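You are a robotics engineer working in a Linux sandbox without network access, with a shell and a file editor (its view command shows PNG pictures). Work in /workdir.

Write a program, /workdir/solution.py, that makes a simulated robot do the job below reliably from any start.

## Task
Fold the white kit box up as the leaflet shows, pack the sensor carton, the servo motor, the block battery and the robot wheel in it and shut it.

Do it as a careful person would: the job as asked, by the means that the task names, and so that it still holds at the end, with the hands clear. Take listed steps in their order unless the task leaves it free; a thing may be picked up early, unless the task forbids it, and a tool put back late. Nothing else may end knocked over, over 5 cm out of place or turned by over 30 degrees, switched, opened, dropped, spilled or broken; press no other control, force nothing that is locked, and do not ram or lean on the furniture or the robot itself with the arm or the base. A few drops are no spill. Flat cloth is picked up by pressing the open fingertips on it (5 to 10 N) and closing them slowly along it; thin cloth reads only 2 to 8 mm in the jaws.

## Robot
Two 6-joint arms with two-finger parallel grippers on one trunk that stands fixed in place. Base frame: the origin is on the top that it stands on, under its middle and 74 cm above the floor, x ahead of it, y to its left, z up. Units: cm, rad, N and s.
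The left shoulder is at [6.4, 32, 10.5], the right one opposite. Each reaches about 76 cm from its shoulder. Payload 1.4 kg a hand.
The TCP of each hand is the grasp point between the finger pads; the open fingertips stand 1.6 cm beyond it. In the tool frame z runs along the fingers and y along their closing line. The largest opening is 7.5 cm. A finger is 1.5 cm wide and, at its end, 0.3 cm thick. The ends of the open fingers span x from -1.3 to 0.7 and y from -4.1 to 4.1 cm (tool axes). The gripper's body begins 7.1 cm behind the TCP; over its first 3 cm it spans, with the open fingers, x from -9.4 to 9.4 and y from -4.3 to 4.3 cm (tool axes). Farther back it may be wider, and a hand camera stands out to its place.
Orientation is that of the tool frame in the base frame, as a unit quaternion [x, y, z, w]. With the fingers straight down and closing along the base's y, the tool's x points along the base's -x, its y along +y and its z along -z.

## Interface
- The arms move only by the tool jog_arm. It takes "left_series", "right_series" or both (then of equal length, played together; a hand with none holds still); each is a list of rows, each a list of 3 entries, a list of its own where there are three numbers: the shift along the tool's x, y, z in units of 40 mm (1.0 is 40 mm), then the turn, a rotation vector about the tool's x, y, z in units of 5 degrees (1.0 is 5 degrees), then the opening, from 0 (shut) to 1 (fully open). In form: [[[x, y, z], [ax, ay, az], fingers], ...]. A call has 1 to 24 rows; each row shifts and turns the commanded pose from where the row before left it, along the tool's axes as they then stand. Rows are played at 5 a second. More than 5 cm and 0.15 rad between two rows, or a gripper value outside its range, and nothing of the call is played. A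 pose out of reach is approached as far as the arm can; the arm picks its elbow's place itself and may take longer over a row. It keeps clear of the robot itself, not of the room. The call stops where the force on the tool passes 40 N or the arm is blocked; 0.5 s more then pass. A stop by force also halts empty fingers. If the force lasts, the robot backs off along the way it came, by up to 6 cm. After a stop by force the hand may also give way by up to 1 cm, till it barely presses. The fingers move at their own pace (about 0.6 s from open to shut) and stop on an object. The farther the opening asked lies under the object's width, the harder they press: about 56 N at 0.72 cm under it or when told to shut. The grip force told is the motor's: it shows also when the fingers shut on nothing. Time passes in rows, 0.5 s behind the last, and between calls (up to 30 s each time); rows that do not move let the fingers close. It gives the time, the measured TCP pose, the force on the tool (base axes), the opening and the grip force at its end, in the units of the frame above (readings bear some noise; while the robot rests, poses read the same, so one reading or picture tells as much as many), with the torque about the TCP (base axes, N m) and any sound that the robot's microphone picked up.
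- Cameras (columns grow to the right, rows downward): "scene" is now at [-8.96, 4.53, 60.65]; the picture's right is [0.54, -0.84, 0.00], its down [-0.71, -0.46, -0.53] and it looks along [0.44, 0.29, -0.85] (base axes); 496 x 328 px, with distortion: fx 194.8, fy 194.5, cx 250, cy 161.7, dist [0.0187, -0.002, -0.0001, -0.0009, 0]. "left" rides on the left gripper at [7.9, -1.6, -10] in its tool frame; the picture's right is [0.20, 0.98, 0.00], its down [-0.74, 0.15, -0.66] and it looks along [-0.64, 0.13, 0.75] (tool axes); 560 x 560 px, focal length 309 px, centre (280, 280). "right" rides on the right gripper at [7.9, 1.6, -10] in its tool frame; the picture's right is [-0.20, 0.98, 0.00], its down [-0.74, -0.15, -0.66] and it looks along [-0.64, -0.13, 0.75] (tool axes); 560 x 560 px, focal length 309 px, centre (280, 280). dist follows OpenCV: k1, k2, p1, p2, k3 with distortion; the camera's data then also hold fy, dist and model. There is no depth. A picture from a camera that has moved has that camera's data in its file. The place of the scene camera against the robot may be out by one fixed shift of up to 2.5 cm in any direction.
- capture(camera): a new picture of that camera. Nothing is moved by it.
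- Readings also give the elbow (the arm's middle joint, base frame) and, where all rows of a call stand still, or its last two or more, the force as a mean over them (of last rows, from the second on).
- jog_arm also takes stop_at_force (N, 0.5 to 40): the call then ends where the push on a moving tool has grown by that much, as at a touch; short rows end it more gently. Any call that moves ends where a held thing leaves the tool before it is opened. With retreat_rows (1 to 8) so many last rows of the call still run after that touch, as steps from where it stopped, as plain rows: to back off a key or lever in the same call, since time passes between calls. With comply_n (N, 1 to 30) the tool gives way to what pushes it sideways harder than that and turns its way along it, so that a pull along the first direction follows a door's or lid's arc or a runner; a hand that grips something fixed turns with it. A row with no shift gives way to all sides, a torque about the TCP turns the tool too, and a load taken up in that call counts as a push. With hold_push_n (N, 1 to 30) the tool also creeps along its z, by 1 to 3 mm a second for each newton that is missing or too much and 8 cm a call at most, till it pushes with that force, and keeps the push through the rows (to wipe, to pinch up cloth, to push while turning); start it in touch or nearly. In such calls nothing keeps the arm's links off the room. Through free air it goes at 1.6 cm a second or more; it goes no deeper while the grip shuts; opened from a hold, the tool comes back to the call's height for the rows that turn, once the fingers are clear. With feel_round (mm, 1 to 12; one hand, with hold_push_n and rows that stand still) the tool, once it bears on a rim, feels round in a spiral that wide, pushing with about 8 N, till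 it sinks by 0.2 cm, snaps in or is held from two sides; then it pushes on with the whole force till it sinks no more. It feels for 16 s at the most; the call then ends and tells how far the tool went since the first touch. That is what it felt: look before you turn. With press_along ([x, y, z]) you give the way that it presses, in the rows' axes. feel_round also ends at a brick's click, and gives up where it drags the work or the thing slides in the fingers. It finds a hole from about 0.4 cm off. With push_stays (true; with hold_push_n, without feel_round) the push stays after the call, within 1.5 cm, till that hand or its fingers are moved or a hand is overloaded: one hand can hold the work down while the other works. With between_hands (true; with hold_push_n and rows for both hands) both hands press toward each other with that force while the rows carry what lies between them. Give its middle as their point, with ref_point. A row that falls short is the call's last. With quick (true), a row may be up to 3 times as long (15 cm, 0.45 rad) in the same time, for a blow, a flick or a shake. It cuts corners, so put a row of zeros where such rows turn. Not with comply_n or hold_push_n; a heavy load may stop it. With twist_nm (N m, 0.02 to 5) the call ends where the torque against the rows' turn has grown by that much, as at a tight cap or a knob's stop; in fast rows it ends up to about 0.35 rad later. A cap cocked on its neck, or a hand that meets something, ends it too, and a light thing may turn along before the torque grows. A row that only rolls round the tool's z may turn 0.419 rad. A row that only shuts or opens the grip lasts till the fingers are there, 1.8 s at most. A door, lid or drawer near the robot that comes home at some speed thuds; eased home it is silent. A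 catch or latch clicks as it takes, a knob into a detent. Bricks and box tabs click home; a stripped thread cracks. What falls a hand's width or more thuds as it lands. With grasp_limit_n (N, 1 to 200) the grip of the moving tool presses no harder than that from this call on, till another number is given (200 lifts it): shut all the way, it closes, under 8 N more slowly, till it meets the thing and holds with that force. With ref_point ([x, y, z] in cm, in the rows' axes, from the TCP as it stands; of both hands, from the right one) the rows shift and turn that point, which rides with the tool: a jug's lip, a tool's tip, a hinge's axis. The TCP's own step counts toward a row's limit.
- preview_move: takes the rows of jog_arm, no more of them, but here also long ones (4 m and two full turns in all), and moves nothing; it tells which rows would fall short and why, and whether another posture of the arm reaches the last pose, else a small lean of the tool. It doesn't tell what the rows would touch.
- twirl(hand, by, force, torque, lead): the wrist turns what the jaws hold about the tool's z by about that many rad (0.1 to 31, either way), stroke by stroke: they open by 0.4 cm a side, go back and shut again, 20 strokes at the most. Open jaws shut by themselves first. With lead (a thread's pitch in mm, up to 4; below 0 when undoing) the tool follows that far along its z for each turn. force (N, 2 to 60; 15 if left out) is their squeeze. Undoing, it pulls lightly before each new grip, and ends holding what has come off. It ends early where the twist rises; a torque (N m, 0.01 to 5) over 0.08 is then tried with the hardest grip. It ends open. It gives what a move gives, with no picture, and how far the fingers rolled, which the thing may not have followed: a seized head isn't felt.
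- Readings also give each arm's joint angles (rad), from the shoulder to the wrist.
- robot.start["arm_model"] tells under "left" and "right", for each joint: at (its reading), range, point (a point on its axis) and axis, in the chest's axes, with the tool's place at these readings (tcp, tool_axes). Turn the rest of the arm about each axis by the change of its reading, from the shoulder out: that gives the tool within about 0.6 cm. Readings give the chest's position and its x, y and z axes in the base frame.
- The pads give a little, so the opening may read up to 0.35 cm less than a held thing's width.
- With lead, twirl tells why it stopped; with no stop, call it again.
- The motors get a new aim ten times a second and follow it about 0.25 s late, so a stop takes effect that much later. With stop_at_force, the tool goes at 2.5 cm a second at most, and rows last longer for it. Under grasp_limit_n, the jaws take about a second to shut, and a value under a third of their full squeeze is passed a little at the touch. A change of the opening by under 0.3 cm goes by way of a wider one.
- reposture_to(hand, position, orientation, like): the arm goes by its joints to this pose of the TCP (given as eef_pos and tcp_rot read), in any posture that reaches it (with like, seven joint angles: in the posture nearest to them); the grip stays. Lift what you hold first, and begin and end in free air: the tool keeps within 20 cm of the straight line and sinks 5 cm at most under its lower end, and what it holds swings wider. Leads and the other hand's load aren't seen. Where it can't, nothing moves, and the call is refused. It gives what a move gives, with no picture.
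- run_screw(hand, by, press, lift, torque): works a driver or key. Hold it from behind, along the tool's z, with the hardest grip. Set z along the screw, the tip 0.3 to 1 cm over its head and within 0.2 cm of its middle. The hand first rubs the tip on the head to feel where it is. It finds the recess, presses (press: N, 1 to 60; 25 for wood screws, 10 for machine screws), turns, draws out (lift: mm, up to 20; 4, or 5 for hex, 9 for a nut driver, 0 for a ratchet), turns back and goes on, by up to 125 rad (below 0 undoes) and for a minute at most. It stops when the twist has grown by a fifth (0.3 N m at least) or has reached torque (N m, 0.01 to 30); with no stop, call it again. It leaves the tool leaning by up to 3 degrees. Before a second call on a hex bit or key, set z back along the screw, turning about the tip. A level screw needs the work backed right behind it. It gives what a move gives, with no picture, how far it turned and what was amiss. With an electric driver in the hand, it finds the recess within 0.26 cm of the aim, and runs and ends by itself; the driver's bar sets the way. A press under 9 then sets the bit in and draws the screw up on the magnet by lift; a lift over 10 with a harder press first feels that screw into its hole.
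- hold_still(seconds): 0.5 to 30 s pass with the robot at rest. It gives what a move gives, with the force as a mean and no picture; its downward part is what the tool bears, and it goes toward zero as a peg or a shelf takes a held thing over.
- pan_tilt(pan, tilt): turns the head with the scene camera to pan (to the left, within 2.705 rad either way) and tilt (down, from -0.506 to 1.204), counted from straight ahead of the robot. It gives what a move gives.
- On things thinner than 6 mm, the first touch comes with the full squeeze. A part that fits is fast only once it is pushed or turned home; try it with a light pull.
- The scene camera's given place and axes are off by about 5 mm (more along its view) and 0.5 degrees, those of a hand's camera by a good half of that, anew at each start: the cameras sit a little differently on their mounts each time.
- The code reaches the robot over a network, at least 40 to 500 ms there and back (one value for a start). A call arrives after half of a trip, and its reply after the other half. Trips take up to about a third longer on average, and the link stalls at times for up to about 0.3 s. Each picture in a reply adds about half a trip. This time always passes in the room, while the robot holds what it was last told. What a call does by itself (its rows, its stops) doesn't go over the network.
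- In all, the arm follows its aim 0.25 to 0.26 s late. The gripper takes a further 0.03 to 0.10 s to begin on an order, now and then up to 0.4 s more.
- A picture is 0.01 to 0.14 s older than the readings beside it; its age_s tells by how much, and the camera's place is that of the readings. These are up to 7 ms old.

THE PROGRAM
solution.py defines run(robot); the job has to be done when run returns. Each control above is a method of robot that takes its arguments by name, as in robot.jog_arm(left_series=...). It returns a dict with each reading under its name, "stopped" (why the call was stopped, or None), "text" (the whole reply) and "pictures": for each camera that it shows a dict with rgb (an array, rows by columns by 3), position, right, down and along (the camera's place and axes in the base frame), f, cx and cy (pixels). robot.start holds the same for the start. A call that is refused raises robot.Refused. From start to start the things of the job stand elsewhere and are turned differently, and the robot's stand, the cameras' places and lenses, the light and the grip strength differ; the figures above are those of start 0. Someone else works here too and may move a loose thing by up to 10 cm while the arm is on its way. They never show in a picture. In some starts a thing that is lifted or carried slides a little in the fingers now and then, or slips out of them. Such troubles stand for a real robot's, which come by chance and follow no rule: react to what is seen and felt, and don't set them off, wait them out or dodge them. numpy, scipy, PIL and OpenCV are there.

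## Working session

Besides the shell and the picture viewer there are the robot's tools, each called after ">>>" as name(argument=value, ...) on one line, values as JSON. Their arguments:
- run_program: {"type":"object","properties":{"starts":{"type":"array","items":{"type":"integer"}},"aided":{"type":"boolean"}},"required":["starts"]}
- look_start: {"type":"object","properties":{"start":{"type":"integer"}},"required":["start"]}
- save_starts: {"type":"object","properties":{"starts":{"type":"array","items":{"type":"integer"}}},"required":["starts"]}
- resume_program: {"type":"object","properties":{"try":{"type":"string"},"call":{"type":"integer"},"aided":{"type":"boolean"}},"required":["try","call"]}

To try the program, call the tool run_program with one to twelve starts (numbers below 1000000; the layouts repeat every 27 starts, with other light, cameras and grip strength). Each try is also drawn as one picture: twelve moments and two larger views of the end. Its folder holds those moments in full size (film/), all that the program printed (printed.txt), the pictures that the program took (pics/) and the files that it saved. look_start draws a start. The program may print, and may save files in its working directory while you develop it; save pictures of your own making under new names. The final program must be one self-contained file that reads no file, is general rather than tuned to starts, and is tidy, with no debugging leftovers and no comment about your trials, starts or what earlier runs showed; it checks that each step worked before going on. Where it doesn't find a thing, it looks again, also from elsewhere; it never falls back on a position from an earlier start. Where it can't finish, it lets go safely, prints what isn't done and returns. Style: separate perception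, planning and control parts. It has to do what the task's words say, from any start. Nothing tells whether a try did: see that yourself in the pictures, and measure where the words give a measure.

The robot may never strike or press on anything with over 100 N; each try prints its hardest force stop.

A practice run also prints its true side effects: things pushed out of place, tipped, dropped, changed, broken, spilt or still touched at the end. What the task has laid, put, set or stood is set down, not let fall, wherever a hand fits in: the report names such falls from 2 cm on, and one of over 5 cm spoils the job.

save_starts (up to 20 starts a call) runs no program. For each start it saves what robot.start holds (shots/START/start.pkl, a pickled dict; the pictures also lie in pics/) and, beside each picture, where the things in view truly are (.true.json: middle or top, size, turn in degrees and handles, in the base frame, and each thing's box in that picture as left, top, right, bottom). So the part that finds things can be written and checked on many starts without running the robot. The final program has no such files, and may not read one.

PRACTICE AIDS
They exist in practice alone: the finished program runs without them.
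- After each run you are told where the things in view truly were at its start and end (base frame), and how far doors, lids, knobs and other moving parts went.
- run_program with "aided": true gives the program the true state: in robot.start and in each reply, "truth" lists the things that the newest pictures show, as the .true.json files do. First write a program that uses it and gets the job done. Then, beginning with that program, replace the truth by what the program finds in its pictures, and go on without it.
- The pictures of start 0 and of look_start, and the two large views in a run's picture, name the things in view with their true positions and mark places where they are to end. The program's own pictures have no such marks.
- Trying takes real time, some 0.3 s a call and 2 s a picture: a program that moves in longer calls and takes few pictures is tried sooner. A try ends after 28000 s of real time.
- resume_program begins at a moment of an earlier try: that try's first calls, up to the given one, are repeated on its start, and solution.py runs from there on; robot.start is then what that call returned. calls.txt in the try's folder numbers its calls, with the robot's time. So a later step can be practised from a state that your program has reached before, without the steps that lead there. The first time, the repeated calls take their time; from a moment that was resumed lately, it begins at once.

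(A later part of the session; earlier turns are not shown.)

```bash
cd /workdir; python3 - <<'EOF'
import sys; sys.path.insert(0,'tools')
from ed import *
sub('src/c_shapes.py',"""        self.states = [self.swung(total) for total in np.linspace(self.start, min(end, self.HELD_TILL), 8)]
""","""        self.states = [self.swung(total) for total in np.linspace(self.start, min(end, self.HELD_TILL), 8)]
        self.still = {**angles, 'back wall': min(angles['back wall'], 45), 'lid': min(angles['lid'], 3)}
""")
sub('src/c_shapes.py',"""        self.outcome = {'back wall': (90, 3), 'lid': (88, 8)}
""","""        self.outcome, self.alone_from = {'back wall': (90, 3), 'lid': (88, 8)}, max(self.start, self.HELD_TILL)
        self.hold_on = WALLS if self.start < self.HELD_TILL else ()
""")
sub('src/c_shapes.py',"hold_on, hold_clears, least_worth = WALLS, LID_PARTS, -0.9","hold_clears, least_worth = LID_PARTS, -0.9")
sub('src/c_shapes.py',"""self.arc(self.start, self.HELD_TILL, option, force=2.2),
                self.arc(self.HELD_TILL, 178,""","""self.arc(self.start, self.alone_from, option, force=2.2),
                self.arc(self.alone_from, 178,""")
sub('src/c_shapes.py',"""        return [from_above(ready.backed(4), 7), ready.backed(4), ready]""","""        clear = ready.backed(np.interp(self.start, (50, 90), (4, 1)))
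        return [from_above(clear, 7), clear, ready]""")
EOF
python3 /tmp/t6.py
```

```text
45 3: | 0.7 0.6 | 1.1 -0.2 | 1.1 -0.2 | 1.1 0.4 | 0.7 0.6 | 0.3 0.3 | 0.7 0.5 | -9.0 -inf | -9.0 -inf
1.4 right (180, -4, 30, 0) [(2.2, 0), (6.4, 0), (6.7, 1), (1.4, 4)] 19 [ 0.02 -0.02  1.83  1.31  1.05  0.03]
59 37: | 0.7 0.5 | 1.0 0.0 | 1.0 0.0 | 1.0 0.7 | 0.7 0.6 | 1.0 0.6 | 0.7 0.6 | -0.9 -0.4 | -9.0 -inf
1.3 right (180, -4, 30, 0) [(3.8, 0), (6.4, 0), (12.3, 1), (1.3, 1)] 15 [ 0.43 -0.01  1.8   1.16  1.17  0.47]
44 39: | -0.2 -0.3 | 0.2 -0.9 | 0.2 -0.9 | 0.2 -0.1 | 0.1 -0.3 | 0.2 -0.2 | 0.2 -0.3 | -9.0 -inf | -9.0 -inf
0.4 right (180, -4, 30, 0) [(3.7, 0), (6.4, 0), (10.2, 1), (0.4, 2)] 17 [ 0.31 -0.05  1.87  1.17  1.11  0.35]
70 45: | 1.2 1.2 | 1.5 0.7 | 1.5 0.7 | 1.5 1.2 | 1.2 1.2 | 1.5 1.1 | 1.2 1.2 | 1.5 1.3 | -9.0 -inf
3.0 right (180, -4, 30, 0) [(3.2, 0), (6.4, 0), (13.3, 11), (3.0, 0)] 14 [0.56 0.1  1.61 1.22 1.24 0.59]
85 70: | 1.5 1.5 | 1.5 1.5 | 1.5 1.5 | 1.5 1.5 | 1.5 1.5 | 1.5 1.5 | 1.5 1.5 | 1.5 1.5 | 1.0 1.0
3.0 right (135, -4, 30, 35) [(4.3, 8), (6.4, 0), (11.3, 8), (3.0, 0)] 11 [0.92 0.03 2.24 0.21 1.82 1.62]
90 80: | 1.5 1.5 | 1.5 1.5 | 1.5 1.5 | 1.5 1.5 | 1.5 1.5 | 1.5 1.5 | 1.5 1.5 | 1.5 1.5 | 1.2 1.2
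3.0 right (135, -4, 30, 35) [(4.3, 7), (6.4, 0), (11.3, 7), (3.0, 0)] 10 [0.92 0.03 2.24 0.21 1.82 1.62]
```

```bash
cd /workdir; python3 - <<'EOF'
import sys; sys.path.insert(0,'tools')
from ed import *
sub('src/c_shapes.py',"""        self.still = {**angles, 'back wall': min(angles['back wall'], 45), 'lid': min(angles['lid'], 3)}
""","""        self.still = self.angles if self.start < 60 else {**angles, 'back wall': 0, 'lid': 0}
""")
EOF
python3 /tmp/t6.py | grep '|'; ./mk.sh exp/all.py
```

```text
45 3: | 0.7 0.6 | 1.1 -0.2 | 1.1 -0.2 | 1.1 0.4 | 0.7 0.6 | 0.3 0.3 | 0.7 0.5 | -9.0 -inf | -9.0 -inf
59 37: | 1.2 1.5 | 1.5 0.8 | 1.5 0.8 | 1.5 1.2 | 1.2 1.4 | 1.5 1.1 | 1.2 1.5 | -0.9 -0.4 | -9.0 -inf
44 39: | 1.2 1.5 | 1.5 0.8 | 1.5 0.8 | 1.5 0.9 | 1.2 1.4 | 1.5 1.1 | 1.2 1.5 | -9.0 -inf | -9.0 -inf
70 45: | 1.2 1.5 | 1.5 0.8 | 1.5 0.8 | 1.5 1.2 | 1.2 1.4 | 1.5 1.1 | 1.2 1.5 | 1.5 1.3 | 0.1 0.0
85 70: | 1.5 1.5 | 1.5 1.5 | 1.5 1.5 | 1.5 1.5 | 1.5 1.5 | 1.5 1.5 | 1.5 1.5 | 1.5 1.5 | 1.0 1.0
90 80: | 1.5 1.5 | 1.5 1.5 | 1.5 1.5 | 1.5 1.5 | 1.5 1.5 | 1.5 1.5 | 1.5 1.5 | 1.5 1.5 | 1.2 1.2
```

>>> run_program(starts=[54,55,67,69,74,57,64,75,61,65,73,79], aided=true)

```text
start 54: the program ran to its end; ended at 756 s after 310 calls; force stops 0; side effects: kit box left side is still touched; kit box left back ear is still touched; picture: runs/045_start54/film.png
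truly, at the start (base frame, cm): white kit box middle [24.1, 19.1, 0.2], turned 101.0 degrees; sensor carton middle [23.0, 60.2, 1.3], turned 58.0 degrees; white kit box inside top [23.9, 19.1, 0.3], turned 101.0 degrees; servo motor middle [30.1, 55.0, 1.4], turned 49.0 degrees; block battery middle [24.9, 47.9, 1.3], turned 60.0 degrees; robot wheel middle [18.0, 52.9, 1.3], turned 54.0 degrees; kit tray middle [23.9, 54.0, 0.6], turned 54.0 degrees; white kit box right back ear middle [13.2, 27.6, 0.2], turned to 0.0 degrees (shut 90.0, open 0.0); white kit box right side middle [22.0, 29.4, 0.2], turned to -0.0 degrees (shut 90.0, open 0.0); white kit box right front ear middle [31.0, 31.3, 0.2], turned to -0.0 degrees (shut 90.0, open 0.0); white kit box right lid wing middle [4.7, 24.9, 0.2], turned to 0.0 degrees (shut 90.0, open 0.0); kit box leaflet middle [-21.9, 35.2, 13.3], turned 84.0 degrees; white kit box left front ear middle [35.2, 10.7, 0.2], turned to -0.0 degrees (shut 90.0, open 0.0); white kit box left side middle [26.2, 8.8, 0.2], turned to -0.0 degrees (shut 90.0, open 0.0); white kit box left back ear middle [17.4, 7.1, 0.2], turned to 0.0 degrees (shut 90.0, open 0.0)
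truly, at the end (base frame, cm): white kit box middle [46.9, 41.7, 15.5], turned 78.0 degrees; sensor carton middle [23.2, 64.2, 1.3], turned 58.0 degrees; servo motor middle [30.2, 59.1, 1.4], turned 49.0 degrees; block battery middle [24.9, 52.5, 1.3], turned 58.0 degrees; robot wheel middle [18.2, 57.0, 1.3], turned 54.0 degrees; white kit box left back ear middle [36.3, 33.9, 15.9], turned to 1.3 degrees (shut 90.0, open 0.0); white kit box left lid wing middle [28.9, 33.9, 11.3], turned to 0.4 degrees (shut 90.0, open 0.0); white kit box back wall middle [38.9, 42.0, 11.5], turned to 7.0 degrees (shut 90.0, open 0.0); white kit box lid middle [31.0, 42.6, 8.4], turned to -0.3 degrees (shut 90.0, open 0.0); white kit box right back ear middle [40.8, 48.5, 12.6], turned to 76.4 degrees (shut 90.0, open 0.0); white kit box lid flap middle [23.5, 43.2, 5.4], turned to -0.1 degrees (shut 90.0, open 0.0); white kit box front wall middle [54.9, 41.4, 19.7], turned to -0.1 degrees (shut 90.0, open 0.0); white kit box right side middle [47.6, 50.5, 14.7], turned to 78.9 degrees (shut 90.0, open 0.0); white kit box right lid wing middle [32.6, 51.4, 5.2], turned to 0.4 degrees (shut 90.0, open 0.0); white kit box right front ear middle [52.5, 47.9, 19.0], turned to 88.1 degrees (shut 90.0, open 0.0); white kit box wall top middle [57.3, 41.4, 21.0], turned to 0.7 degrees (shut 90.0, open 0.0)
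truly, parts that move: white kit box right back ear turns from 90 (shut) to 0 (open) degrees: 0 at the start, -14.3 to 172 on the way, 76.4 at the end; white kit box right side turns from 90 (shut) to 0 (open) degrees: -0 at the start, -0 to 141.4 on the way, 78.9 at the end; white kit box right front ear turns from 90 (shut) to 0 (open) degrees: -0 at the start, -14.3 to 172 on the way, 88.1 at the end; white kit box right lid wing turns from 90 (shut) to 0 (open) degrees: 0 at the start, 0 to 0.4 on the way, 0.4 at the end; white kit box left front ear turns from 90 (shut) to 0 (open) degrees: -0 at the start, -9 to 172 on the way, 86.6 at the end; white kit box left side turns from 90 (shut) to 0 (open) degrees: -0 at the start, -0 to 138.8 on the way, 54.9 at the end; white kit box left back ear turns from 90 (shut) to 0 (open) degrees: 0 at the start, -31.5 to 172 on the way, 1.3 at the end; white kit box front wall turns from 90 (shut) to 0 (open) degrees: -0 at the start, -0.1 to 0.8 on the way, -0.1 at the end

start 55: the program ran to its end; ended at 1759 s after 747 calls; force stops 0; side effects: none; picture: runs/045_start55/film.png
truly, at the start (base frame, cm): white kit box middle [24.1, 22.6, 0.2], turned 145.0 degrees; sensor carton middle [25.9, 61.3, 1.3], turned -22.0 degrees; white kit box inside top [24.0, 22.5, 0.3], turned 145.0 degrees; servo motor middle [22.2, 53.4, 1.4], turned -31.0 degrees; block battery middle [14.2, 57.2, 1.3], turned -20.0 degrees; robot wheel middle [17.9, 64.9, 1.3], turned -26.0 degrees; white kit box left front ear middle [38.0, 24.2, 0.2], turned to -0.0 degrees (shut 90.0, open 0.0); white kit box inner wall middle [32.4, 34.4, 0.2], turned to 0.0 degrees (shut 90.0, open 0.0); white kit box wall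 top middle [30.8, 32.2, 0.2], turned to -0.0 degrees (shut 90.0, open 0.0); white kit box front wall middle [29.3, 30.0, 0.2], turned to -0.0 degrees (shut 90.0, open 0.0); white kit box left side middle [32.8, 16.6, 0.2], turned to -0.0 degrees (shut 90.0, open 0.0); white kit box right front ear middle [20.8, 36.2, 0.2], turned to -0.0 degrees (shut 90.0, open 0.0); white kit box left back ear middle [27.6, 9.3, 0.2], turned to 0.0 degrees (shut 90.0, open 0.0); white kit box right side middle [15.5, 28.6, 0.2], turned to -0.0 degrees (shut 90.0, open 0.0); white kit box back wall middle [19.0, 15.2, 0.2], turned to -0.0 degrees (shut 90.0, open 0.0); white kit box right back ear middle [10.4, 21.3, 0.2], turned to 0.0 degrees (shut 90.0, open 0.0)
truly, at the end (base frame, cm): white kit box middle [26.6, 2.4, 0.2], turned -178.0 degrees; sensor carton middle [29.8, 4.1, 1.2], turned -177.0 degrees; servo motor middle [22.4, 53.3, 1.4], turned -31.0 degrees; block battery middle [14.2, 57.2, 1.3], turned -20.0 degrees; robot wheel middle [17.9, 64.9, 1.3], turned -26.0 degrees; white kit box wall top middle [26.4, 8.7, 4.9], turned to 78.1 degrees (shut 90.0, open 0.0); white kit box front wall middle [26.4, 9.1, 2.5], turned to 89.5 degrees (shut 90.0, open 0.0); white kit box inner wall middle [26.4, 8.4, 2.7], turned to 100.8 degrees (shut 90.0, open 0.0); white kit box left side middle [34.8, 2.7, 2.5], turned to 89.7 degrees (shut 90.0, open 0.0); kit tray middle [20.1, 59.3, 0.6], turned -26.0 degrees; white kit box right side middle [18.4, 2.1, 2.5], turned to 88.6 degrees (shut 90.0, open 0.0)
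truly, parts that move: white kit box left front ear turns from 90 (shut) to 0 (open) degrees: -0 at the start, -9.1 to 172 on the way, 89.6 at the end; white kit box inner wall turns from 90 (shut) to 0 (open) degrees: 0 at the start, -0.1 to 124.7 on the way, 100.8 at the end; white kit box wall top turns from 90 (shut) to 0 (open) degrees: -0 at the start, -0 to 85.4 on the way, 78.1 at the end; white kit box front wall turns from 90 (shut) to 0 (open) degrees: -0 at the start, -0.2 to 90.7 on the way, 89.5 at the end; white kit box left side turns from 90 (shut) to 0 (open) degrees: -0 at the start, -0 to 138.9 on the way, 89.7 at the end; white kit box right front ear turns from 90 (shut) to 0 (open) degrees: -0 at the start, -11.8 to 172 on the way, 89.8 at the end; white kit box left back ear turns from 90 (shut) to 0 (open) degrees: 0 at the start, -9.1 to 172 on the way, 89.6 at the end; white kit box right side turns from 90 (shut) to 0 (open) degrees: -0 at the start, -0 to 140.2 on the way, 88.6 at the end

start 67: the program ran to its end; ended at 375 s after 144 calls; force stops 0; side effects: none; picture: runs/045_start67/film.png
truly, at the start (base frame, cm): white kit box middle [24.9, 15.0, 0.2], turned 58.0 degrees; sensor carton middle [19.0, 45.7, 1.3], turned 175.0 degrees; white kit box inside top [24.7, 15.1, 0.3], turned 58.0 degrees; servo motor middle [20.3, 54.4, 1.4], turned 166.0 degrees; block battery middle [29.1, 53.1, 1.3], turned 177.0 degrees; robot wheel middle [27.7, 44.6, 1.3], turned 171.0 degrees; kit tray middle [24.0, 49.4, 0.6], turned 171.0 degrees; white kit box right lid wing middle [14.7, 32.4, 0.2], turned to 0.0 degrees (shut 90.0, open 0.0); white kit box right back ear middle [22.8, 28.6, 0.2], turned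 to 0.0 degrees (shut 90.0, open 0.0); white kit box lid flap middle [3.2, 28.5, 0.2], turned to 0.0 degrees (shut 90.0, open 0.0); white kit box lid middle [10.0, 24.2, 0.2], turned to -0.0 degrees (shut 90.0, open 0.0); white kit box left front ear middle [27.2, 1.2, 0.2], turned to -0.0 degrees (shut 90.0, open 0.0); white kit box right side middle [30.4, 23.9, 0.2], turned to -0.0 degrees (shut 90.0, open 0.0); white kit box back wall middle [17.2, 19.7, 0.2], turned to -0.0 degrees (shut 90.0, open 0.0); white kit box inner wall middle [37.1, 7.4, 0.2], turned to 0.0 degrees (shut 90.0, open 0.0); white kit box wall top middle [34.8, 8.8, 0.2], turned to -0.0 degrees (shut 90.0, open 0.0)
truly, at the end (base frame, cm): white kit box middle [25.7, 15.2, 0.2], turned 148.0 degrees; white kit box inside top [25.7, 15.0, 0.3], turned 148.0 degrees; servo motor middle [20.3, 54.4, 1.4], turned 166.0 degrees; robot wheel middle [27.7, 44.6, 1.3], turned 171.0 degrees; white kit box inner wall middle [33.3, 27.4, 0.2], turned to -0.0 degrees (shut 90.0, open 0.0); white kit box wall top middle [31.9, 25.1, 0.2], turned to -0.0 degrees (shut 90.0, open 0.0); white kit box front wall middle [30.5, 22.9, 0.2], turned to 0.7 degrees (shut 90.0, open 0.0); white kit box right front ear middle [23.3, 27.5, 2.5], turned to -3.4 degrees (shut 90.0, open 0.0); white kit box left front ear middle [38.5, 17.8, 2.5], turned to -26.7 degrees (shut 90.0, open 0.0); white kit box right side middle [18.6, 19.5, 2.5], turned to 84.6 degrees (shut 90.0, open 0.0); white kit box left side middle [32.7, 10.9, 2.5], turned to 90.5 degrees (shut 90.0, open 0.0); white kit box back wall middle [21.0, 7.5, 0.2], turned to -0.0 degrees (shut 90.0, open 0.0); white kit box right back ear middle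 [13.8, 12.0, 2.5], turned to -3.4 degrees (shut 90.0, open 0.0); kit tray middle [24.0, 49.4, 0.6], turned 171.0 degrees; white kit box left back ear middle [29.1, 2.9, 2.5], turned to -26.8 degrees (shut 90.0, open 0.0); white kit box lid middle [16.6, 0.2, 0.2], turned to 0.0 degrees (shut 90.0, open 0.0)
truly, parts that move: white kit box right lid wing turns from 90 (shut) to 0 (open) degrees: 0 at the start, 0 to 0.1 on the way, 0.1 at the end; white kit box right back ear turns from 90 (shut) to 0 (open) degrees: 0 at the start, -15.9 to 0.1 on the way, -3.4 at the end; white kit box lid flap turns from 90 (shut) to 0 (open) degrees: 0 at the start, 0 to 0 on the way, -0 at the end; white kit box lid turns from 90 (shut) to 0 (open) degrees: -0 at the start, -0.2 to 0.2 on the way, 0 at the end; white kit box left front ear turns from 90 (shut) to 0 (open) degrees: -0 at the start, -53.2 to 0.1 on the way, -26.7 at the end; white kit box right side turns from 90 (shut) to 0 (open) degrees: -0 at the start, -0 to 141.8 on the way, 84.6 at the end; white kit box back wall turns from 90 (shut) to 0 (open) degrees: -0 at the start, -0.9 to 0.2 on the way, -0 at the end; white kit box inner wall turns from 90 (shut) to 0 (open) degrees: 0 at the start, 0 to 0 on the way, -0 at the end

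start 69: the program ran to its end; ended at 494 s after 215 calls; force stops 0; side effects: kit box back is still touched; picture: runs/045_start69/film.png
truly, at the start (base frame, cm): white kit box middle [26.4, 17.6, 0.2], turned -161.0 degrees; sensor carton middle [21.6, 59.2, 1.3], turned -169.0 degrees; white kit box inside top [26.4, 17.5, 0.3], turned -161.0 degrees; servo motor middle [20.5, 67.9, 1.4], turned -178.0 degrees; block battery middle [29.3, 69.0, 1.3], turned -167.0 degrees; robot wheel middle [30.3, 60.4, 1.3], turned -173.0 degrees; white kit box left front ear middle [33.2, 29.9, 0.2], turned to -0.0 degrees (shut 90.0, open 0.0); white kit box left side middle [36.3, 21.1, 0.2], turned to -0.0 degrees (shut 90.0, open 0.0); white kit box left back ear middle [39.3, 12.7, 0.2], turned to 0.0 degrees (shut 90.0, open 0.0); white kit box front wall middle [23.4, 26.2, 0.2], turned to -0.0 degrees (shut 90.0, open 0.0); white kit box wall top middle [22.5, 28.7, 0.2], turned to -0.0 degrees (shut 90.0, open 0.0); white kit box inner wall middle [21.6, 31.2, 0.2], turned to -0.0 degrees (shut 90.0, open 0.0); white kit box back wall middle [29.4, 9.1, 0.2], turned to -0.0 degrees (shut 90.0, open 0.0); white kit box lid flap middle [34.9, -6.5, 0.2], turned to 0.0 degrees (shut 90.0, open 0.0); white kit box left lid wing middle [41.2, 4.0, 0.2], turned to 0.0 degrees (shut 90.0, open 0.0); white kit box right front ear middle [13.4, 22.9, 0.2], turned to -0.0 degrees (shut 90.0, open 0.0)
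truly, at the end (base frame, cm): white kit box middle [26.9, 7.6, 0.2], turned 152.0 degrees; sensor carton middle [21.6, 59.2, 1.3], turned -169.0 degrees; white kit box inside top [26.8, 7.4, 0.3], turned 152.0 degrees; servo motor middle [20.5, 67.9, 1.4], turned -178.0 degrees; block battery middle [29.3, 69.0, 1.3], turned -167.0 degrees; robot wheel middle [30.3, 60.4, 1.3], turned -173.0 degrees; white kit box back wall middle [22.7, -0.4, 0.1], turned to 0.0 degrees (shut 90.0, open 0.0); white kit box left front ear middle [39.8, 10.4, 2.5], turned to -39.4 degrees (shut 90.0, open 0.0); white kit box left back ear middle [31.6, -4.4, 2.5], turned to -39.4 degrees (shut 90.0, open 0.0); white kit box lid middle [18.6, -7.9, 0.2], turned to 0.1 degrees (shut 90.0, open 0.0); white kit box left lid wing middle [26.8, -12.6, 0.2], turned to 0.0 degrees (shut 90.0, open 0.0); white kit box left side middle [34.1, 3.7, 2.5], turned to 90.1 degrees (shut 90.0, open 0.0); white kit box right back ear middle [14.9, 3.8, 2.4], turned to -0.8 degrees (shut 90.0, open 0.0); white kit box wall top middle [32.5, 17.9, 0.2], turned to 1.9 degrees (shut 90.0, open 0.0); white kit box inner wall middle [33.7, 20.2, 0.7], turned to 11.8 degrees (shut 90.0, open 0.0); white kit box front wall middle [31.2, 15.5, 0.2], turned to -0.0 degrees (shut 90.0, open 0.0)
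truly, parts that move: white kit box left front ear turns from 90 (shut) to 0 (open) degrees: -0 at the start, -70.8 to 0.3 on the way, -39.4 at the end; white kit box left side turns from 90 (shut) to 0 (open) degrees: -0 at the start, -0 to 158.3 on the way, 90.1 at the end; white kit box left back ear turns from 90 (shut) to 0 (open) degrees: 0 at the start, -70.8 to 0.2 on the way, -39.4 at the end; white kit box front wall turns from 90 (shut) to 0 (open) degrees: -0 at the start, -0.2 to 0.3 on the way, -0 at the end; white kit box wall top turns from 90 (shut) to 0 (open) degrees: -0 at the start, -0 to 15.1 on the way, 1.9 at the end; white kit box inner wall turns from 90 (shut) to 0 (open) degrees: -0 at the start, -0.1 to 28.1 on the way, 11.8 at the end; white kit box back wall turns from 90 (shut) to 0 (open) degrees: -0 at the start, -0.1 to 0.3 on the way, 0 at the end; white kit box lid flap turns from 90 (shut) to 0 (open) degrees: 0 at the start, 0 to 0 on the way, 0 at the end

start 74: the program ran to its end; ended at 652 s after 270 calls; force stops 0; side effects: none; picture: runs/045_start74/film.png
truly, at the start (base frame, cm): white kit box middle [27.1, 13.8, 0.2], turned 90.0 degrees; sensor carton middle [15.9, 43.0, 1.3], turned -154.0 degrees; white kit box inside top [26.9, 13.8, 0.3], turned 90.0 degrees; servo motor middle [12.6, 51.1, 1.4], turned -163.0 degrees; block battery middle [20.7, 54.5, 1.3], turned -152.0 degrees; robot wheel middle [24.0, 46.5, 1.3], turned -158.0 degrees; kit tray middle [18.3, 48.7, 0.6], turned -158.0 degrees; white kit box left front ear middle [36.3, 3.2, 0.2], turned to -0.0 degrees (shut 90.0, open 0.0); white kit box left side middle [27.0, 3.3, 0.2], turned to -0.0 degrees (shut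 90.0, open 0.0); white kit box left back ear middle [18.1, 3.3, 0.2], turned to 0.0 degrees (shut 90.0, open 0.0); white kit box right lid wing middle [9.3, 23.3, 0.2], turned to 0.0 degrees (shut 90.0, open 0.0); white kit box wall top middle [38.8, 13.7, 0.2], turned to -0.0 degrees (shut 90.0, open 0.0); white kit box inner wall middle [41.4, 13.7, 0.2], turned to -0.0 degrees (shut 90.0, open 0.0)
truly, at the end (base frame, cm): white kit box middle [20.0, -7.0, 0.2], turned -158.0 degrees; white kit box inside top [20.0, -7.2, 0.3], turned -158.0 degrees; servo motor middle [12.6, 51.1, 1.4], turned -163.0 degrees; robot wheel middle [24.0, 46.5, 1.3], turned -158.0 degrees; white kit box lid flap middle [29.6, -30.7, 0.2], turned to 0.0 degrees (shut 90.0, open 0.0); white kit box left lid wing middle [35.4, -19.9, 0.2], turned to 0.3 degrees (shut 90.0, open 0.0); white kit box lid middle [26.6, -23.2, 0.2], turned to -0.0 degrees (shut 90.0, open 0.0); white kit box right lid wing middle [17.9, -27.1, 0.2], turned to 0.3 degrees (shut 90.0, open 0.0); white kit box back wall middle [23.4, -15.4, 0.2], turned to 0.0 degrees (shut 90.0, open 0.0); white kit box left back ear middle [27.7, -10.7, 2.7], turned to 89.1 degrees (shut 90.0, open 0.0); kit tray middle [18.3, 48.7, 0.6], turned -158.0 degrees; white kit box right back ear middle [17.0, -15.1, 2.8], turned to 89.0 degrees (shut 90.0, open 0.0); white kit box left side middle [27.7, -3.8, 2.5], turned to 84.4 degrees (shut 90.0, open 0.0); white kit box right side middle [12.2, -10.2, 2.5], turned to 83.9 degrees (shut 90.0, open 0.0); white kit box left front ear middle [22.6, 1.0, 2.8], turned to 88.8 degrees (shut 90.0, open 0.0); white kit box inner wall middle [14.5, 6.3, 0.5], turned to 9.0 degrees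 (shut 90.0, open 0.0)
truly, parts that move: white kit box left front ear turns from 90 (shut) to 0 (open) degrees: -0 at the start, -13.5 to 172 on the way, 88.8 at the end; white kit box left side turns from 90 (shut) to 0 (open) degrees: -0 at the start, -0 to 141 on the way, 84.4 at the end; white kit box left back ear turns from 90 (shut) to 0 (open) degrees: 0 at the start, -13.5 to 172 on the way, 89.1 at the end; white kit box right lid wing turns from 90 (shut) to 0 (open) degrees: 0 at the start, 0 to 0.3 on the way, 0.3 at the end; white kit box wall top turns from 90 (shut) to 0 (open) degrees: -0 at the start, -0 to 13.7 on the way, 0.6 at the end; white kit box inner wall turns from 90 (shut) to 0 (open) degrees: -0 at the start, -0.1 to 30.5 on the way, 9 at the end; white kit box front wall turns from 90 (shut) to 0 (open) degrees: -0 at the start, -0.2 to 0.3 on the way, 0 at the end; white kit box back wall turns from 90 (shut) to 0 (open) degrees: -0 at the start, -0.6 to 0.6 on the way, 0 at the end

start 57: the program ran to its end; ended at 1729 s after 654 calls; force stops 1, the hardest at 40 N; side effects: none; picture: runs/045_start57/film.png
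truly, at the start (base frame, cm): white kit box middle [20.3, -14.5, 0.2], turned 73.0 degrees; sensor carton middle [25.5, 5.9, 1.3], turned -153.0 degrees; white kit box inside top [20.2, -14.4, 0.3], turned 73.0 degrees; servo motor middle [22.0, 14.0, 1.4], turned -162.0 degrees; block battery middle [30.1, 17.5, 1.3], turned -151.0 degrees; robot wheel middle [33.5, 9.6, 1.3], turned -157.0 degrees; white kit box inner wall middle [34.0, -18.7, 0.2], turned to 0.0 degrees (shut 90.0, open 0.0); white kit box left front ear middle [26.0, -27.2, 0.2], turned to -0.0 degrees (shut 90.0, open 0.0); white kit box wall top middle [31.5, -17.9, 0.2], turned to -0.0 degrees (shut 90.0, open 0.0); white kit box front wall middle [29.0, -17.1, 0.2], turned to -0.0 degrees (shut 90.0, open 0.0); kit tray middle [27.8, 11.7, 0.6], turned -157.0 degrees; white kit box left side middle [17.2, -24.5, 0.2], turned to -0.0 degrees (shut 90.0, open 0.0); white kit box right front ear middle [32.3, -7.2, 0.2], turned to -0.0 degrees (shut 90.0, open 0.0); white kit box right side middle [23.5, -4.4, 0.2], turned to -0.0 degrees (shut 90.0, open 0.0); white kit box left back ear middle [8.7, -21.8, 0.2], turned to 0.0 degrees (shut 90.0, open 0.0); white kit box back wall middle [11.7, -11.8, 0.2], turned to -0.0 degrees (shut 90.0, open 0.0)
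truly, at the end (base frame, cm): white kit box middle [29.1, -14.0, 0.2], turned 161.0 degrees; sensor carton middle [25.5, 5.9, 1.3], turned -153.0 degrees; white kit box inside top [29.1, -14.2, 0.3], turned 161.0 degrees; servo motor middle [22.0, 14.0, 1.4], turned -162.0 degrees; block battery middle [30.1, 17.5, 1.3], turned -151.0 degrees; robot wheel middle [33.5, 9.6, 1.3], turned -157.0 degrees; white kit box lid flap middle [23.7, -30.0, 13.3], turned to 103.3 degrees (shut 90.0, open 0.0); white kit box lid middle [24.5, -27.5, 7.9], turned to 0.7 degrees (shut 90.0, open 0.0); white kit box left lid wing middle [31.7, -28.9, 9.3], turned to 103.3 degrees (shut 90.0, open 0.0); white kit box right lid wing middle [17.9, -24.1, 9.3], turned to 103.2 degrees (shut 90.0, open 0.0); white kit box back wall middle [26.4, -21.9, 1.8], turned to 45.4 degrees (shut 90.0, open 0.0); white kit box left back ear middle [32.3, -21.8, 2.5], turned to 89.5 degrees (shut 90.0, open 0.0); white kit box right back ear middle [16.8, -18.3, 2.4], turned to -50.0 degrees (shut 90.0, open 0.0); white kit box left side middle [36.9, -16.7, 2.5], turned to 88.9 degrees (shut 90.0, open 0.0); white kit box right side middle [21.4, -11.4, 2.5], turned to 88.7 degrees (shut 90.0, open 0.0); kit tray middle [27.8, 11.7, 0.6], turned -157.0 degrees
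truly, parts that move: white kit box inner wall turns from 90 (shut) to 0 (open) degrees: 0 at the start, 0 to 123.4 on the way, 100.1 at the end; white kit box left front ear turns from 90 (shut) to 0 (open) degrees: -0 at the start, -11.5 to 172 on the way, 89.6 at the end; white kit box wall top turns from 90 (shut) to 0 (open) degrees: -0 at the start, -0 to 81.1 on the way, 78.9 at the end; white kit box front wall turns from 90 (shut) to 0 (open) degrees: -0 at the start, -0.1 to 90.7 on the way, 89.5 at the end; white kit box left side turns from 90 (shut) to 0 (open) degrees: -0 at the start, -0 to 140 on the way, 88.9 at the end; white kit box right front ear turns from 90 (shut) to 0 (open) degrees: -0 at the start, -13.6 to 172 on the way, 89.6 at the end; white kit box right side turns from 90 (shut) to 0 (open) degrees: -0 at the start, -0 to 141 on the way, 88.7 at the end; white kit box left back ear turns from 90 (shut) to 0 (open) degrees: 0 at the start, -11.5 to 172 on the way, 89.5 at the end

start 64: the program ran to its end; ended at 518 s after 208 calls; force stops 0; side effects: none; picture: runs/045_start64/film.png
truly, at the start (base frame, cm): white kit box middle [27.9, -19.7, 0.2], turned 134.0 degrees; sensor carton middle [36.2, 25.7, 1.3], turned -61.0 degrees; white kit box inside top [27.8, -19.9, 0.3], turned 134.0 degrees; servo motor middle [28.3, 22.0, 1.4], turned -70.0 degrees; block battery middle [24.5, 30.0, 1.3], turned -59.0 degrees; robot wheel middle [32.3, 33.6, 1.3], turned -65.0 degrees; white kit box left side middle [35.2, -27.3, 0.2], turned to -0.0 degrees (shut 90.0, open 0.0); white kit box left front ear middle [41.8, -20.9, 0.2], turned to -0.0 degrees (shut 90.0, open 0.0); kit tray middle [30.4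, 27.9, 0.6], turned -65.0 degrees; white kit box left back ear middle [28.7, -33.5, 0.2], turned to 0.0 degrees (shut 90.0, open 0.0); white kit box front wall middle [34.4, -13.5, 0.2], turned to -0.0 degrees (shut 90.0, open 0.0); white kit box wall top middle [36.3, -11.6, 0.2], turned to -0.0 degrees (shut 90.0, open 0.0); white kit box back wall middle [21.4, -26.0, 0.2], turned to -0.0 degrees (shut 90.0, open 0.0); white kit box inner wall middle [38.2, -9.8, 0.2], turned to 0.0 degrees (shut 90.0, open 0.0); white kit box left lid wing middle [21.6, -38.9, 0.2], turned to 0.0 degrees (shut 90.0, open 0.0); white kit box lid middle [15.3, -31.9, 0.2], turned to -0.0 degrees (shut 90.0, open 0.0)
truly, at the end (base frame, cm): white kit box middle [23.8, 1.4, 0.2], turned 49.0 degrees; sensor carton middle [36.2, 25.7, 1.3], turned -61.0 degrees; white kit box inside top [23.6, 1.5, 0.3], turned 49.0 degrees; servo motor middle [28.3, 22.0, 1.4], turned -70.0 degrees; block battery middle [24.5, 30.0, 1.3], turned -59.0 degrees; robot wheel middle [32.3, 33.6, 1.3], turned -65.0 degrees; kit tray middle [30.4, 27.9, 0.6], turned -65.0 degrees; white kit box right back ear middle [22.7, 13.9, 2.4], turned to -0.5 degrees (shut 90.0, open 0.0); white kit box right lid wing middle [16.4, 20.2, 0.2], turned to 0.3 degrees (shut 90.0, open 0.0); white kit box right side middle [29.5, 8.1, 2.4], turned to 74.8 degrees (shut 90.0, open 0.0); white kit box inner wall middle [34.6, -7.9, 0.6], turned to 8.8 degrees (shut 90.0, open 0.0); white kit box left front ear middle [24.9, -7.0, 3.0], turned to 89.3 degrees (shut 90.0, open 0.0); white kit box wall top middle [32.7, -6.2, 0.2], turned to 1.1 degrees (shut 90.0, open 0.0); white kit box front wall middle [30.6,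 -4.5, 0.2], turned to -0.2 degrees (shut 90.0, open 0.0); white kit box right front ear middle [32.5, 1.8, 3.2], turned to 88.2 degrees (shut 90.0, open 0.0); white kit box left side middle [18.2, -5.0, 2.5], turned to 80.9 degrees (shut 90.0, open 0.0)
truly, parts that move: white kit box left side turns from 90 (shut) to 0 (open) degrees: -0 at the start, -0 to 154.9 on the way, 80.9 at the end; white kit box left front ear turns from 90 (shut) to 0 (open) degrees: -0 at the start, -59.5 to 172 on the way, 89.3 at the end; white kit box left back ear turns from 90 (shut) to 0 (open) degrees: 0 at the start, -59.5 to 0.1 on the way, -31.3 at the end; white kit box front wall turns from 90 (shut) to 0 (open) degrees: -0 at the start, -2.4 to 0.4 on the way, -0.2 at the end; white kit box wall top turns from 90 (shut) to 0 (open) degrees: -0 at the start, -1.2 to 14.9 on the way, 1.1 at the end; white kit box back wall turns from 90 (shut) to 0 (open) degrees: -0 at the start, -0.3 to 0.6 on the way, 0 at the end; white kit box inner wall turns from 90 (shut) to 0 (open) degrees: 0 at the start, -0.4 to 30.1 on the way, 8.8 at the end; white kit box left lid wing turns from 90 (shut) to 0 (open) degrees: 0 at the start, 0 to 0.2 on the way, 0.2 at the end

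start 75: the program ran to its end; ended at 837 s after 341 calls; force stops 0; side effects: none; picture: runs/045_start75/film.png
truly, at the start (base frame, cm): white kit box middle [29.3, -23.4, 0.2], turned 171.0 degrees; sensor carton middle [35.4, 18.5, 1.3], turned -82.0 degrees; white kit box inside top [29.3, -23.6, 0.3], turned 171.0 degrees; servo motor middle [26.6, 17.9, 1.4], turned -91.0 degrees; block battery middle [26.0, 26.7, 1.3], turned -80.0 degrees; robot wheel middle [34.6, 27.2, 1.3], turned -86.0 degrees; white kit box left side middle [39.7, -25.0, 0.2], turned to -0.0 degrees (shut 90.0, open 0.0); white kit box left back ear middle [38.3, -33.9, 0.2], turned to 0.0 degrees (shut 90.0, open 0.0); kit tray middle [30.7, 22.6, 0.6], turned -86.0 degrees; white kit box back wall middle [27.9, -32.3, 0.2], turned to -0.0 degrees (shut 90.0, open 0.0); white kit box left front ear middle [41.1, -15.9, 0.2], turned to -0.0 degrees (shut 90.0, open 0.0); white kit box left lid wing middle [35.9, -42.5, 0.2], turned to 0.0 degrees (shut 90.0, open 0.0); white kit box front wall middle [30.7, -14.5, 0.2], turned to -0.0 degrees (shut 90.0, open 0.0); white kit box lid middle [26.6, -40.7, 0.2], turned to -0.0 degrees (shut 90.0, open 0.0); white kit box wall top middle [31.1, -11.8, 0.2], turned to -0.0 degrees (shut 90.0, open 0.0); white kit box inner wall middle [31.5, -9.2, 0.2], turned to 0.0 degrees (shut 90.0, open 0.0)
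truly, at the end (base frame, cm): white kit box middle [31.2, -2.7, 0.2], turned 109.0 degrees; sensor carton middle [35.4, 18.5, 1.3], turned -82.0 degrees; white kit box inside top [31.1, -2.7, 0.3], turned 109.0 degrees; servo motor middle [26.6, 17.9, 1.4], turned -91.0 degrees; block battery middle [26.0, 26.7, 1.3], turned -80.0 degrees; robot wheel middle [34.6, 27.2, 1.3], turned -86.0 degrees; kit tray middle [30.7, 22.6, 0.6], turned -86.0 degrees; white kit box left side middle [33.9, -10.4, 2.5], turned to 89.0 degrees (shut 90.0, open 0.0); white kit box left back ear middle [27.1, -10.0, 2.5], turned to 89.8 degrees (shut 90.0, open 0.0); white kit box left lid wing middle [17.5, -17.4, 0.2], turned to 0.1 degrees (shut 90.0, open 0.0); white kit box right side middle [28.6, 5.1, 2.5], turned to 89.0 degrees (shut 90.0, open 0.0); white kit box wall top middle [37.3, -0.6, 4.9], turned to 83.1 degrees (shut 90.0, open 0.0); white kit box back wall middle [22.7, -5.6, 0.2], turned to -0.1 degrees (shut 90.0, open 0.0); white kit box inner wall middle [36.9, -0.7, 2.6], turned to 96.0 degrees (shut 90.0, open 0.0); white kit box lid middle [14.7, -8.4, 0.2], turned to 0.0 degrees (shut 90.0, open 0.0); white kit box right back ear middle [23.5, 0.5, 2.5], turned to 89.8 degrees (shut 90.0, open 0.0)
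truly, parts that move: white kit box left side turns from 90 (shut) to 0 (open) degrees: -0 at the start, -0 to 137.6 on the way, 89 at the end; white kit box left back ear turns from 90 (shut) to 0 (open) degrees: 0 at the start, -6.4 to 172 on the way, 89.8 at the end; white kit box back wall turns from 90 (shut) to 0 (open) degrees: -0 at the start, -0.5 to 0.2 on the way, -0.1 at the end; white kit box left front ear turns from 90 (shut) to 0 (open) degrees: -0 at the start, -6.4 to 172 on the way, 89.6 at the end; white kit box left lid wing turns from 90 (shut) to 0 (open) degrees: 0 at the start, 0 to 0.2 on the way, 0.1 at the end; white kit box front wall turns from 90 (shut) to 0 (open) degrees: -0 at the start, -0.1 to 90.7 on the way, 89.4 at the end; white kit box lid turns from 90 (shut) to 0 (open) degrees: -0 at the start, -0.1 to 0.2 on the way, 0 at the end; white kit box wall top turns from 90 (shut) to 0 (open) degrees: -0 at the start, -0 to 84.8 on the way, 83.1 at the end

start 61: the program ran to its end; ended at 36 s after 15 calls; force stops 0; side effects: none; picture: runs/045_start61/film.png
truly, at the start (base frame, cm): white kit box middle [17.5, -12.4, 0.2], turned 1.0 degrees; sensor carton middle [19.1, -54.8, 1.3], turned 58.0 degrees; white kit box inside top [17.5, -12.3, 0.3], turned 1.0 degrees; servo motor middle [26.2, -59.9, 1.4], turned 49.0 degrees; block battery middle [21.0, -67.1, 1.3], turned 60.0 degrees; robot wheel middle [14.1, -62.0, 1.3], turned 54.0 degrees; kit box leaflet middle [51.4, -22.1, 13.3], turned -102.0 degrees; white kit box right front ear middle [28.2, -21.4, 0.2], turned to -0.0 degrees (shut 90.0, open 0.0); white kit box right side middle [28.0, -12.2, 0.2], turned to -0.0 degrees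 (shut 90.0, open 0.0); white kit box front wall middle [17.7, -21.5, 0.2], turned to -0.0 degrees (shut 90.0, open 0.0); white kit box wall top middle [17.8, -24.2, 0.2], turned to -0.0 degrees (shut 90.0, open 0.0); white kit box inner wall middle [17.8, -26.8, 0.2], turned to 0.0 degrees (shut 90.0, open 0.0); white kit box right back ear middle [27.8, -3.2, 0.2], turned to 0.0 degrees (shut 90.0, open 0.0); white kit box right lid wing middle [26.5, 5.6, 0.2], turned to 0.0 degrees (shut 90.0, open 0.0); white kit box lid flap middle [16.9, 13.1, 0.2], turned to 0.0 degrees (shut 90.0, open 0.0); white kit box back wall middle [17.3, -3.4, 0.2], turned to -0.0 degrees (shut 90.0, open 0.0)
truly, at the end (base frame, cm): sensor carton middle [19.1, -54.8, 1.3], turned 58.0 degrees; robot wheel middle [14.1, -62.0, 1.3], turned 54.0 degrees; kit box leaflet middle [51.4, -22.1, 13.3], turned -102.0 degrees; white kit box right front ear middle [28.2, -21.4, 0.2], turned to -0.0 degrees (shut 90.0, open 0.0); kit tray middle [20.1, -60.9, 0.6], turned 54.0 degrees
truly, parts that move: white kit box right front ear turns from 90 (shut) to 0 (open) degrees: -0 at the start, -0 to -0 on the way, -0 at the end; white kit box right side turns from 90 (shut) to 0 (open) degrees: -0 at the start, -0 to -0 on the way, -0 at the end; white kit box front wall turns from 90 (shut) to 0 (open) degrees: -0 at the start, -0 to -0 on the way, -0 at the end; white kit box wall top turns from 90 (shut) to 0 (open) degrees: -0 at the start, -0 to -0 on the way, -0 at the end; white kit box inner wall turns from 90 (shut) to 0 (open) degrees: 0 at the start, 0 to 0 on the way, 0 at the end; white kit box right back ear turns from 90 (shut) to 0 (open) degrees: 0 at the start, 0 to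 0 on the way, 0 at the end; white kit box right lid wing turns from 90 (shut) to 0 (open) degrees: 0 at the start, 0 to 0 on the way, 0 at the end; white kit box lid flap turns from 90 (shut) to 0 (open) degrees: 0 at the start, 0 to 0 on the way, 0 at the end

start 65: the program ran to its end; ended at 1850 s after 809 calls; force stops 0; side effects: none; picture: runs/045_start65/film.png
truly, at the start (base frame, cm): white kit box middle [20.4, -8.3, 0.2], turned -25.0 degrees; sensor carton middle [14.7, -60.8, 1.3], turned -174.0 degrees; white kit box inside top [20.4, -8.1, 0.3], turned -25.0 degrees; servo motor middle [14.4, -52.1, 1.4], turned 177.0 degrees; block battery middle [23.3, -51.8, 1.3], turned -172.0 degrees; robot wheel middle [23.5, -60.4, 1.3], turned -178.0 degrees; kit box leaflet middle [52.6, -17.5, 13.3], turned -83.0 degrees; white kit box right front ear middle [26.0, -21.1, 0.2], turned to -0.0 degrees (shut 90.0, open 0.0); white kit box lid flap middle [31.2, 14.9, 0.2], turned to 0.0 degrees (shut 90.0, open 0.0); white kit box right side middle [29.9, -12.7, 0.2], turned to -0.0 degrees (shut 90.0, open 0.0); white kit box lid middle [27.8, 7.6, 0.2], turned to -0.0 degrees (shut 90.0, open 0.0); white kit box right lid wing middle [36.5, 3.9, 0.2], turned to 0.0 degrees (shut 90.0, open 0.0); white kit box right back ear middle [33.7, -4.6, 0.2], turned to 0.0 degrees (shut 90.0, open 0.0); white kit box wall top middle [15.4, -18.9, 0.2], turned to -0.0 degrees (shut 90.0, open 0.0); white kit box front wall middle [16.5, -16.5, 0.2], turned to -0.0 degrees (shut 90.0, open 0.0); white kit box left lid wing middle [19.3, 11.9, 0.2], turned to 0.0 degrees (shut 90.0, open 0.0)
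truly, at the end (base frame, cm): white kit box middle [41.7, 17.7, 0.2], turned 162.0 degrees; sensor carton middle [45.1, 18.5, 1.2], turned -17.0 degrees; white kit box inside top [41.6, 17.5, 0.3], turned 162.0 degrees; servo motor middle [44.3, 13.7, 1.3], turned -18.0 degrees; block battery middle [38.4, 21.4, 1.2], turned 160.0 degrees; robot wheel middle [37.7, 15.8, 1.2], turned -130.0 degrees; white kit box right front ear middle [33.6, 28.0, 2.6], turned to -70.9 degrees (shut 90.0, open 0.0); white kit box wall top middle [43.6, 23.7, 4.9], turned to 82.4 degrees (shut 90.0, open 0.0); white kit box inner wall middle [43.5, 23.4, 2.6], turned to 96.7 degrees (shut 90.0, open 0.0); white kit box right side middle [34.0, 20.2, 2.5], turned to 91.4 degrees (shut 90.0, open 0.0); kit box leaflet middle [53.3, -17.6, 13.3], turned -85.0 degrees; white kit box right back ear middle [29.9, 12.5, 2.5], turned to -33.8 degrees (shut 90.0, open 0.0); white kit box right lid wing middle [30.4, 6.8, 8.8], turned to 103.0 degrees (shut 90.0, open 0.0); white kit box left side middle [49.4, 15.2, 2.5], turned to 90.9 degrees (shut 90.0, open 0.0); white kit box back wall middle [39.1, 9.6, 1.7], turned to 39.8 degrees (shut 90.0, open 0.0); white kit box left back ear middle [44.9, 9.9, 2.5], turned to 89.0 degrees (shut 90.0, open 0.0)
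truly, parts that move: white kit box right front ear turns from 90 (shut) to 0 (open) degrees: -0 at the start, -77.5 to -0 on the way, -70.9 at the end; white kit box lid flap turns from 90 (shut) to 0 (open) degrees: 0 at the start, 0 to 172 on the way, 103.3 at the end; white kit box right side turns from 90 (shut) to 0 (open) degrees: -0 at the start, -0 to 155.7 on the way, 91.4 at the end; white kit box lid turns from 90 (shut) to 0 (open) degrees: -0 at the start, -0.6 to 15.4 on the way, 2.9 at the end; white kit box right lid wing turns from 90 (shut) to 0 (open) degrees: 0 at the start, 0 to 172 on the way, 103 at the end; white kit box right back ear turns from 90 (shut) to 0 (open) degrees: 0 at the start, -62.2 to 0.1 on the way, -33.8 at the end; white kit box wall top turns from 90 (shut) to 0 (open) degrees: -0 at the start, -0 to 85.4 on the way, 82.4 at the end; white kit box front wall turns from 90 (shut) to 0 (open) degrees: -0 at the start, -0.2 to 90.8 on the way, 89.3 at the end

start 73: the program ran to its end; ended at 489 s after 180 calls; force stops 0; side effects: none; picture: runs/045_start73/film.png
truly, at the start (base frame, cm): white kit box middle [17.7, -11.5, 0.2], turned 37.0 degrees; sensor carton middle [13.3, -63.9, 1.3], turned -172.0 degrees; white kit box inside top [17.5, -11.4, 0.3], turned 37.0 degrees; servo motor middle [12.6, -55.1, 1.4], turned 179.0 degrees; block battery middle [21.4, -54.4, 1.3], turned -170.0 degrees; robot wheel middle [22.0, -63.0, 1.3], turned -176.0 degrees; white kit box inner wall middle [26.3, -22.9, 0.2], turned to 0.0 degrees (shut 90.0, open 0.0); white kit box wall top middle [24.7, -20.8, 0.2], turned to -0.0 degrees (shut 90.0, open 0.0); white kit box right front ear middle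 [31.6, -12.5, 0.2], turned to -0.0 degrees (shut 90.0, open 0.0); white kit box front wall middle [23.1, -18.7, 0.2], turned to -0.0 degrees (shut 90.0, open 0.0); kit box leaflet middle [56.0, -12.5, 13.3], turned -107.0 degrees; white kit box left front ear middle [14.9, -25.2, 0.2], turned to -0.0 degrees (shut 90.0, open 0.0); white kit box right side middle [26.0, -5.1, 0.2], turned to -0.0 degrees (shut 90.0, open 0.0); white kit box left side middle [9.3, -17.8, 0.2], turned to -0.0 degrees (shut 90.0, open 0.0); white kit box right lid wing middle [14.4, 8.4, 0.2], turned to 0.0 degrees (shut 90.0, open 0.0); white kit box right back ear middle [20.6, 2.0, 0.2], turned to 0.0 degrees (shut 90.0, open 0.0)
truly, at the end (base frame, cm): white kit box middle [18.5, 2.1, 0.2], turned 101.0 degrees; sensor carton middle [13.3, -63.9, 1.3], turned -172.0 degrees; white kit box inside top [18.3, 2.1, 0.3], turned 101.0 degrees; servo motor middle [12.6, -55.1, 1.4], turned 179.0 degrees; kit box leaflet middle [56.0, -12.5, 13.3], turned -107.0 degrees; white kit box right front ear middle [23.6, 9.1, 3.2], turned to 90.0 degrees (shut 90.0, open 0.0); white kit box right side middle [16.9, 10.7, 2.4], turned to 75.5 degrees (shut 90.0, open 0.0); white kit box inner wall middle [32.6, 4.8, 0.5], turned to 7.4 degrees (shut 90.0, open 0.0); white kit box left side middle [20.2, -6.7, 2.4], turned to 69.1 degrees (shut 90.0, open 0.0); white kit box wall top middle [30.0, 4.3, 0.2], turned to 0.6 degrees (shut 90.0, open 0.0); white kit box left front ear middle [25.9, -2.9, 3.4], turned to 89.9 degrees (shut 90.0, open 0.0); white kit box front wall middle [27.4, 3.8, 0.2], turned to 0.0 degrees (shut 90.0, open 0.0); kit tray middle [17.3, -59.2, 0.6], turned -176.0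 degrees; white kit box left back ear middle [11.4, -8.4, 2.3], turned to -0.6 degrees (shut 90.0, open 0.0); white kit box right back ear middle [8.0, 9.0, 2.4], turned to -0.5 degrees (shut 90.0, open 0.0); white kit box left lid wing middle [2.7, -10.5, 0.2], turned to 0.2 degrees (shut 90.0, open 0.0)
truly, parts that move: white kit box inner wall turns from 90 (shut) to 0 (open) degrees: 0 at the start, -0.1 to 26.9 on the way, 7.4 at the end; white kit box wall top turns from 90 (shut) to 0 (open) degrees: -0 at the start, -0 to 14.5 on the way, 0.6 at the end; white kit box right front ear turns from 90 (shut) to 0 (open) degrees: -0 at the start, -12.3 to 172 on the way, 90 at the end; white kit box front wall turns from 90 (shut) to 0 (open) degrees: -0 at the start, -0.2 to 0.4 on the way, 0 at the end; white kit box left front ear turns from 90 (shut) to 0 (open) degrees: -0 at the start, -6.5 to 172 on the way, 89.9 at the end; white kit box right side turns from 90 (shut) to 0 (open) degrees: -0 at the start, -0 to 140.4 on the way, 75.5 at the end; white kit box left side turns from 90 (shut) to 0 (open) degrees: -0 at the start, -0 to 137.7 on the way, 69.1 at the end; white kit box right lid wing turns from 90 (shut) to 0 (open) degrees: 0 at the start, 0 to 0.1 on the way, 0.1 at the end

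start 79: the program ran to its end; ended at 378 s after 139 calls; force stops 0; side effects: none; picture: runs/045_start79/film.png
truly, at the start (base frame, cm): white kit box middle [16.9, -19.2, 0.2], turned 44.0 degrees; sensor carton middle [44.7, 3.9, 1.3], turned -67.0 degrees; white kit box inside top [16.8, -19.1, 0.3], turned 44.0 degrees; servo motor middle [36.4, 1.1, 1.4], turned -76.0 degrees; block battery middle [33.5, 9.4, 1.3], turned -65.0 degrees; robot wheel middle [41.6, 12.2, 1.3], turned -71.0 degrees; white kit box inner wall middle [27.0, -29.5, 0.2], turned to -0.0 degrees (shut 90.0, open 0.0); white kit box right front ear middle [30.9, -18.4, 0.2], turned to -0.0 degrees (shut 90.0, open 0.0); white kit box wall top middle [25.1, -27.6, 0.2], turned to -0.0 degrees (shut 90.0, open 0.0); kit tray middle [39.1, 6.6, 0.6], turned -71.0 degrees; white kit box front wall middle [23.2, -25.6, 0.2], turned to -0.0 degrees (shut 90.0, open 0.0); white kit box right side middle [24.4, -11.8, 0.2], turned to -0.0 degrees (shut 90.0, open 0.0); white kit box left front ear middle [15.9, -33.1, 0.2], turned to -0.0 degrees (shut 90.0, open 0.0); white kit box left side middle [9.4, -26.6, 0.2], turned to -0.0 degrees (shut 90.0, open 0.0); white kit box right back ear middle [18.1, -5.4, 0.2], turned to 0.0 degrees (shut 90.0, open 0.0); white kit box back wall middle [10.6, -12.7, 0.2], turned to -0.0 degrees (shut 90.0, open 0.0)
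truly, at the end (base frame, cm): white kit box middle [24.6, -21.4, 0.2], turned 167.0 degrees; sensor carton middle [44.7, 3.9, 1.3], turned -67.0 degrees; white kit box inside top [24.5, -21.6, 0.3], turned 167.0 degrees; servo motor middle [36.4, 1.1, 1.4], turned -76.0 degrees; block battery middle [33.5, 9.4, 1.3], turned -65.0 degrees; robot wheel middle [41.6, 12.2, 1.3], turned -71.0 degrees; white kit box left back ear middle [32.8, -32.5, 0.2], turned to 0.4 degrees (shut 90.0, open 0.0); white kit box left side middle [34.8, -23.8, 0.2], turned to 0.2 degrees (shut 90.0, open 0.0); white kit box left lid wing middle [29.9, -40.9, 0.2], turned to 0.1 degrees (shut 90.0, open 0.0); white kit box back wall middle [22.6, -30.3, 0.2], turned to -0.0 degrees (shut 90.0, open 0.0); white kit box lid middle [20.7, -38.5, 0.2], turned to 0.0 degrees (shut 90.0, open 0.0); white kit box left front ear middle [36.9, -14.8, 0.2], turned to 0.1 degrees (shut 90.0, open 0.0); white kit box right side middle [16.5, -19.6, 2.5], turned to 86.2 degrees (shut 90.0, open 0.0); white kit box lid flap middle [18.9, -46.4, 0.2], turned to 0.0 degrees (shut 90.0, open 0.0); white kit box right back ear middle [12.6, -26.6, 2.3], turned to -60.1 degrees (shut 90.0, open 0.0); white kit box front wall middle [26.6, -12.6, 0.2], turned to 0.0 degrees (shut 90.0, open 0.0)
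truly, parts that move: white kit box inner wall turns from 90 (shut) to 0 (open) degrees: -0 at the start, -0 to -0 on the way, -0 at the end; white kit box right front ear turns from 90 (shut) to 0 (open) degrees: -0 at the start, -24.5 to -0 on the way, -10.7 at the end; white kit box wall top turns from 90 (shut) to 0 (open) degrees: -0 at the start, -0 to -0 on the way, -0 at the end; white kit box front wall turns from 90 (shut) to 0 (open) degrees: -0 at the start, -0 to 0.6 on the way, 0 at the end; white kit box right side turns from 90 (shut) to 0 (open) degrees: -0 at the start, -0 to 144.9 on the way, 86.2 at the end; white kit box left front ear turns from 90 (shut) to 0 (open) degrees: -0 at the start, -0 to 0.1 on the way, 0.1 at the end; white kit box left side turns from 90 (shut) to 0 (open) degrees: -0 at the start, -0 to 0.2 on the way, 0.2 at the end; white kit box right back ear turns from 90 (shut) to 0 (open) degrees: 0 at the start, -120 to 0.2 on the way, -60.1 at the end
```

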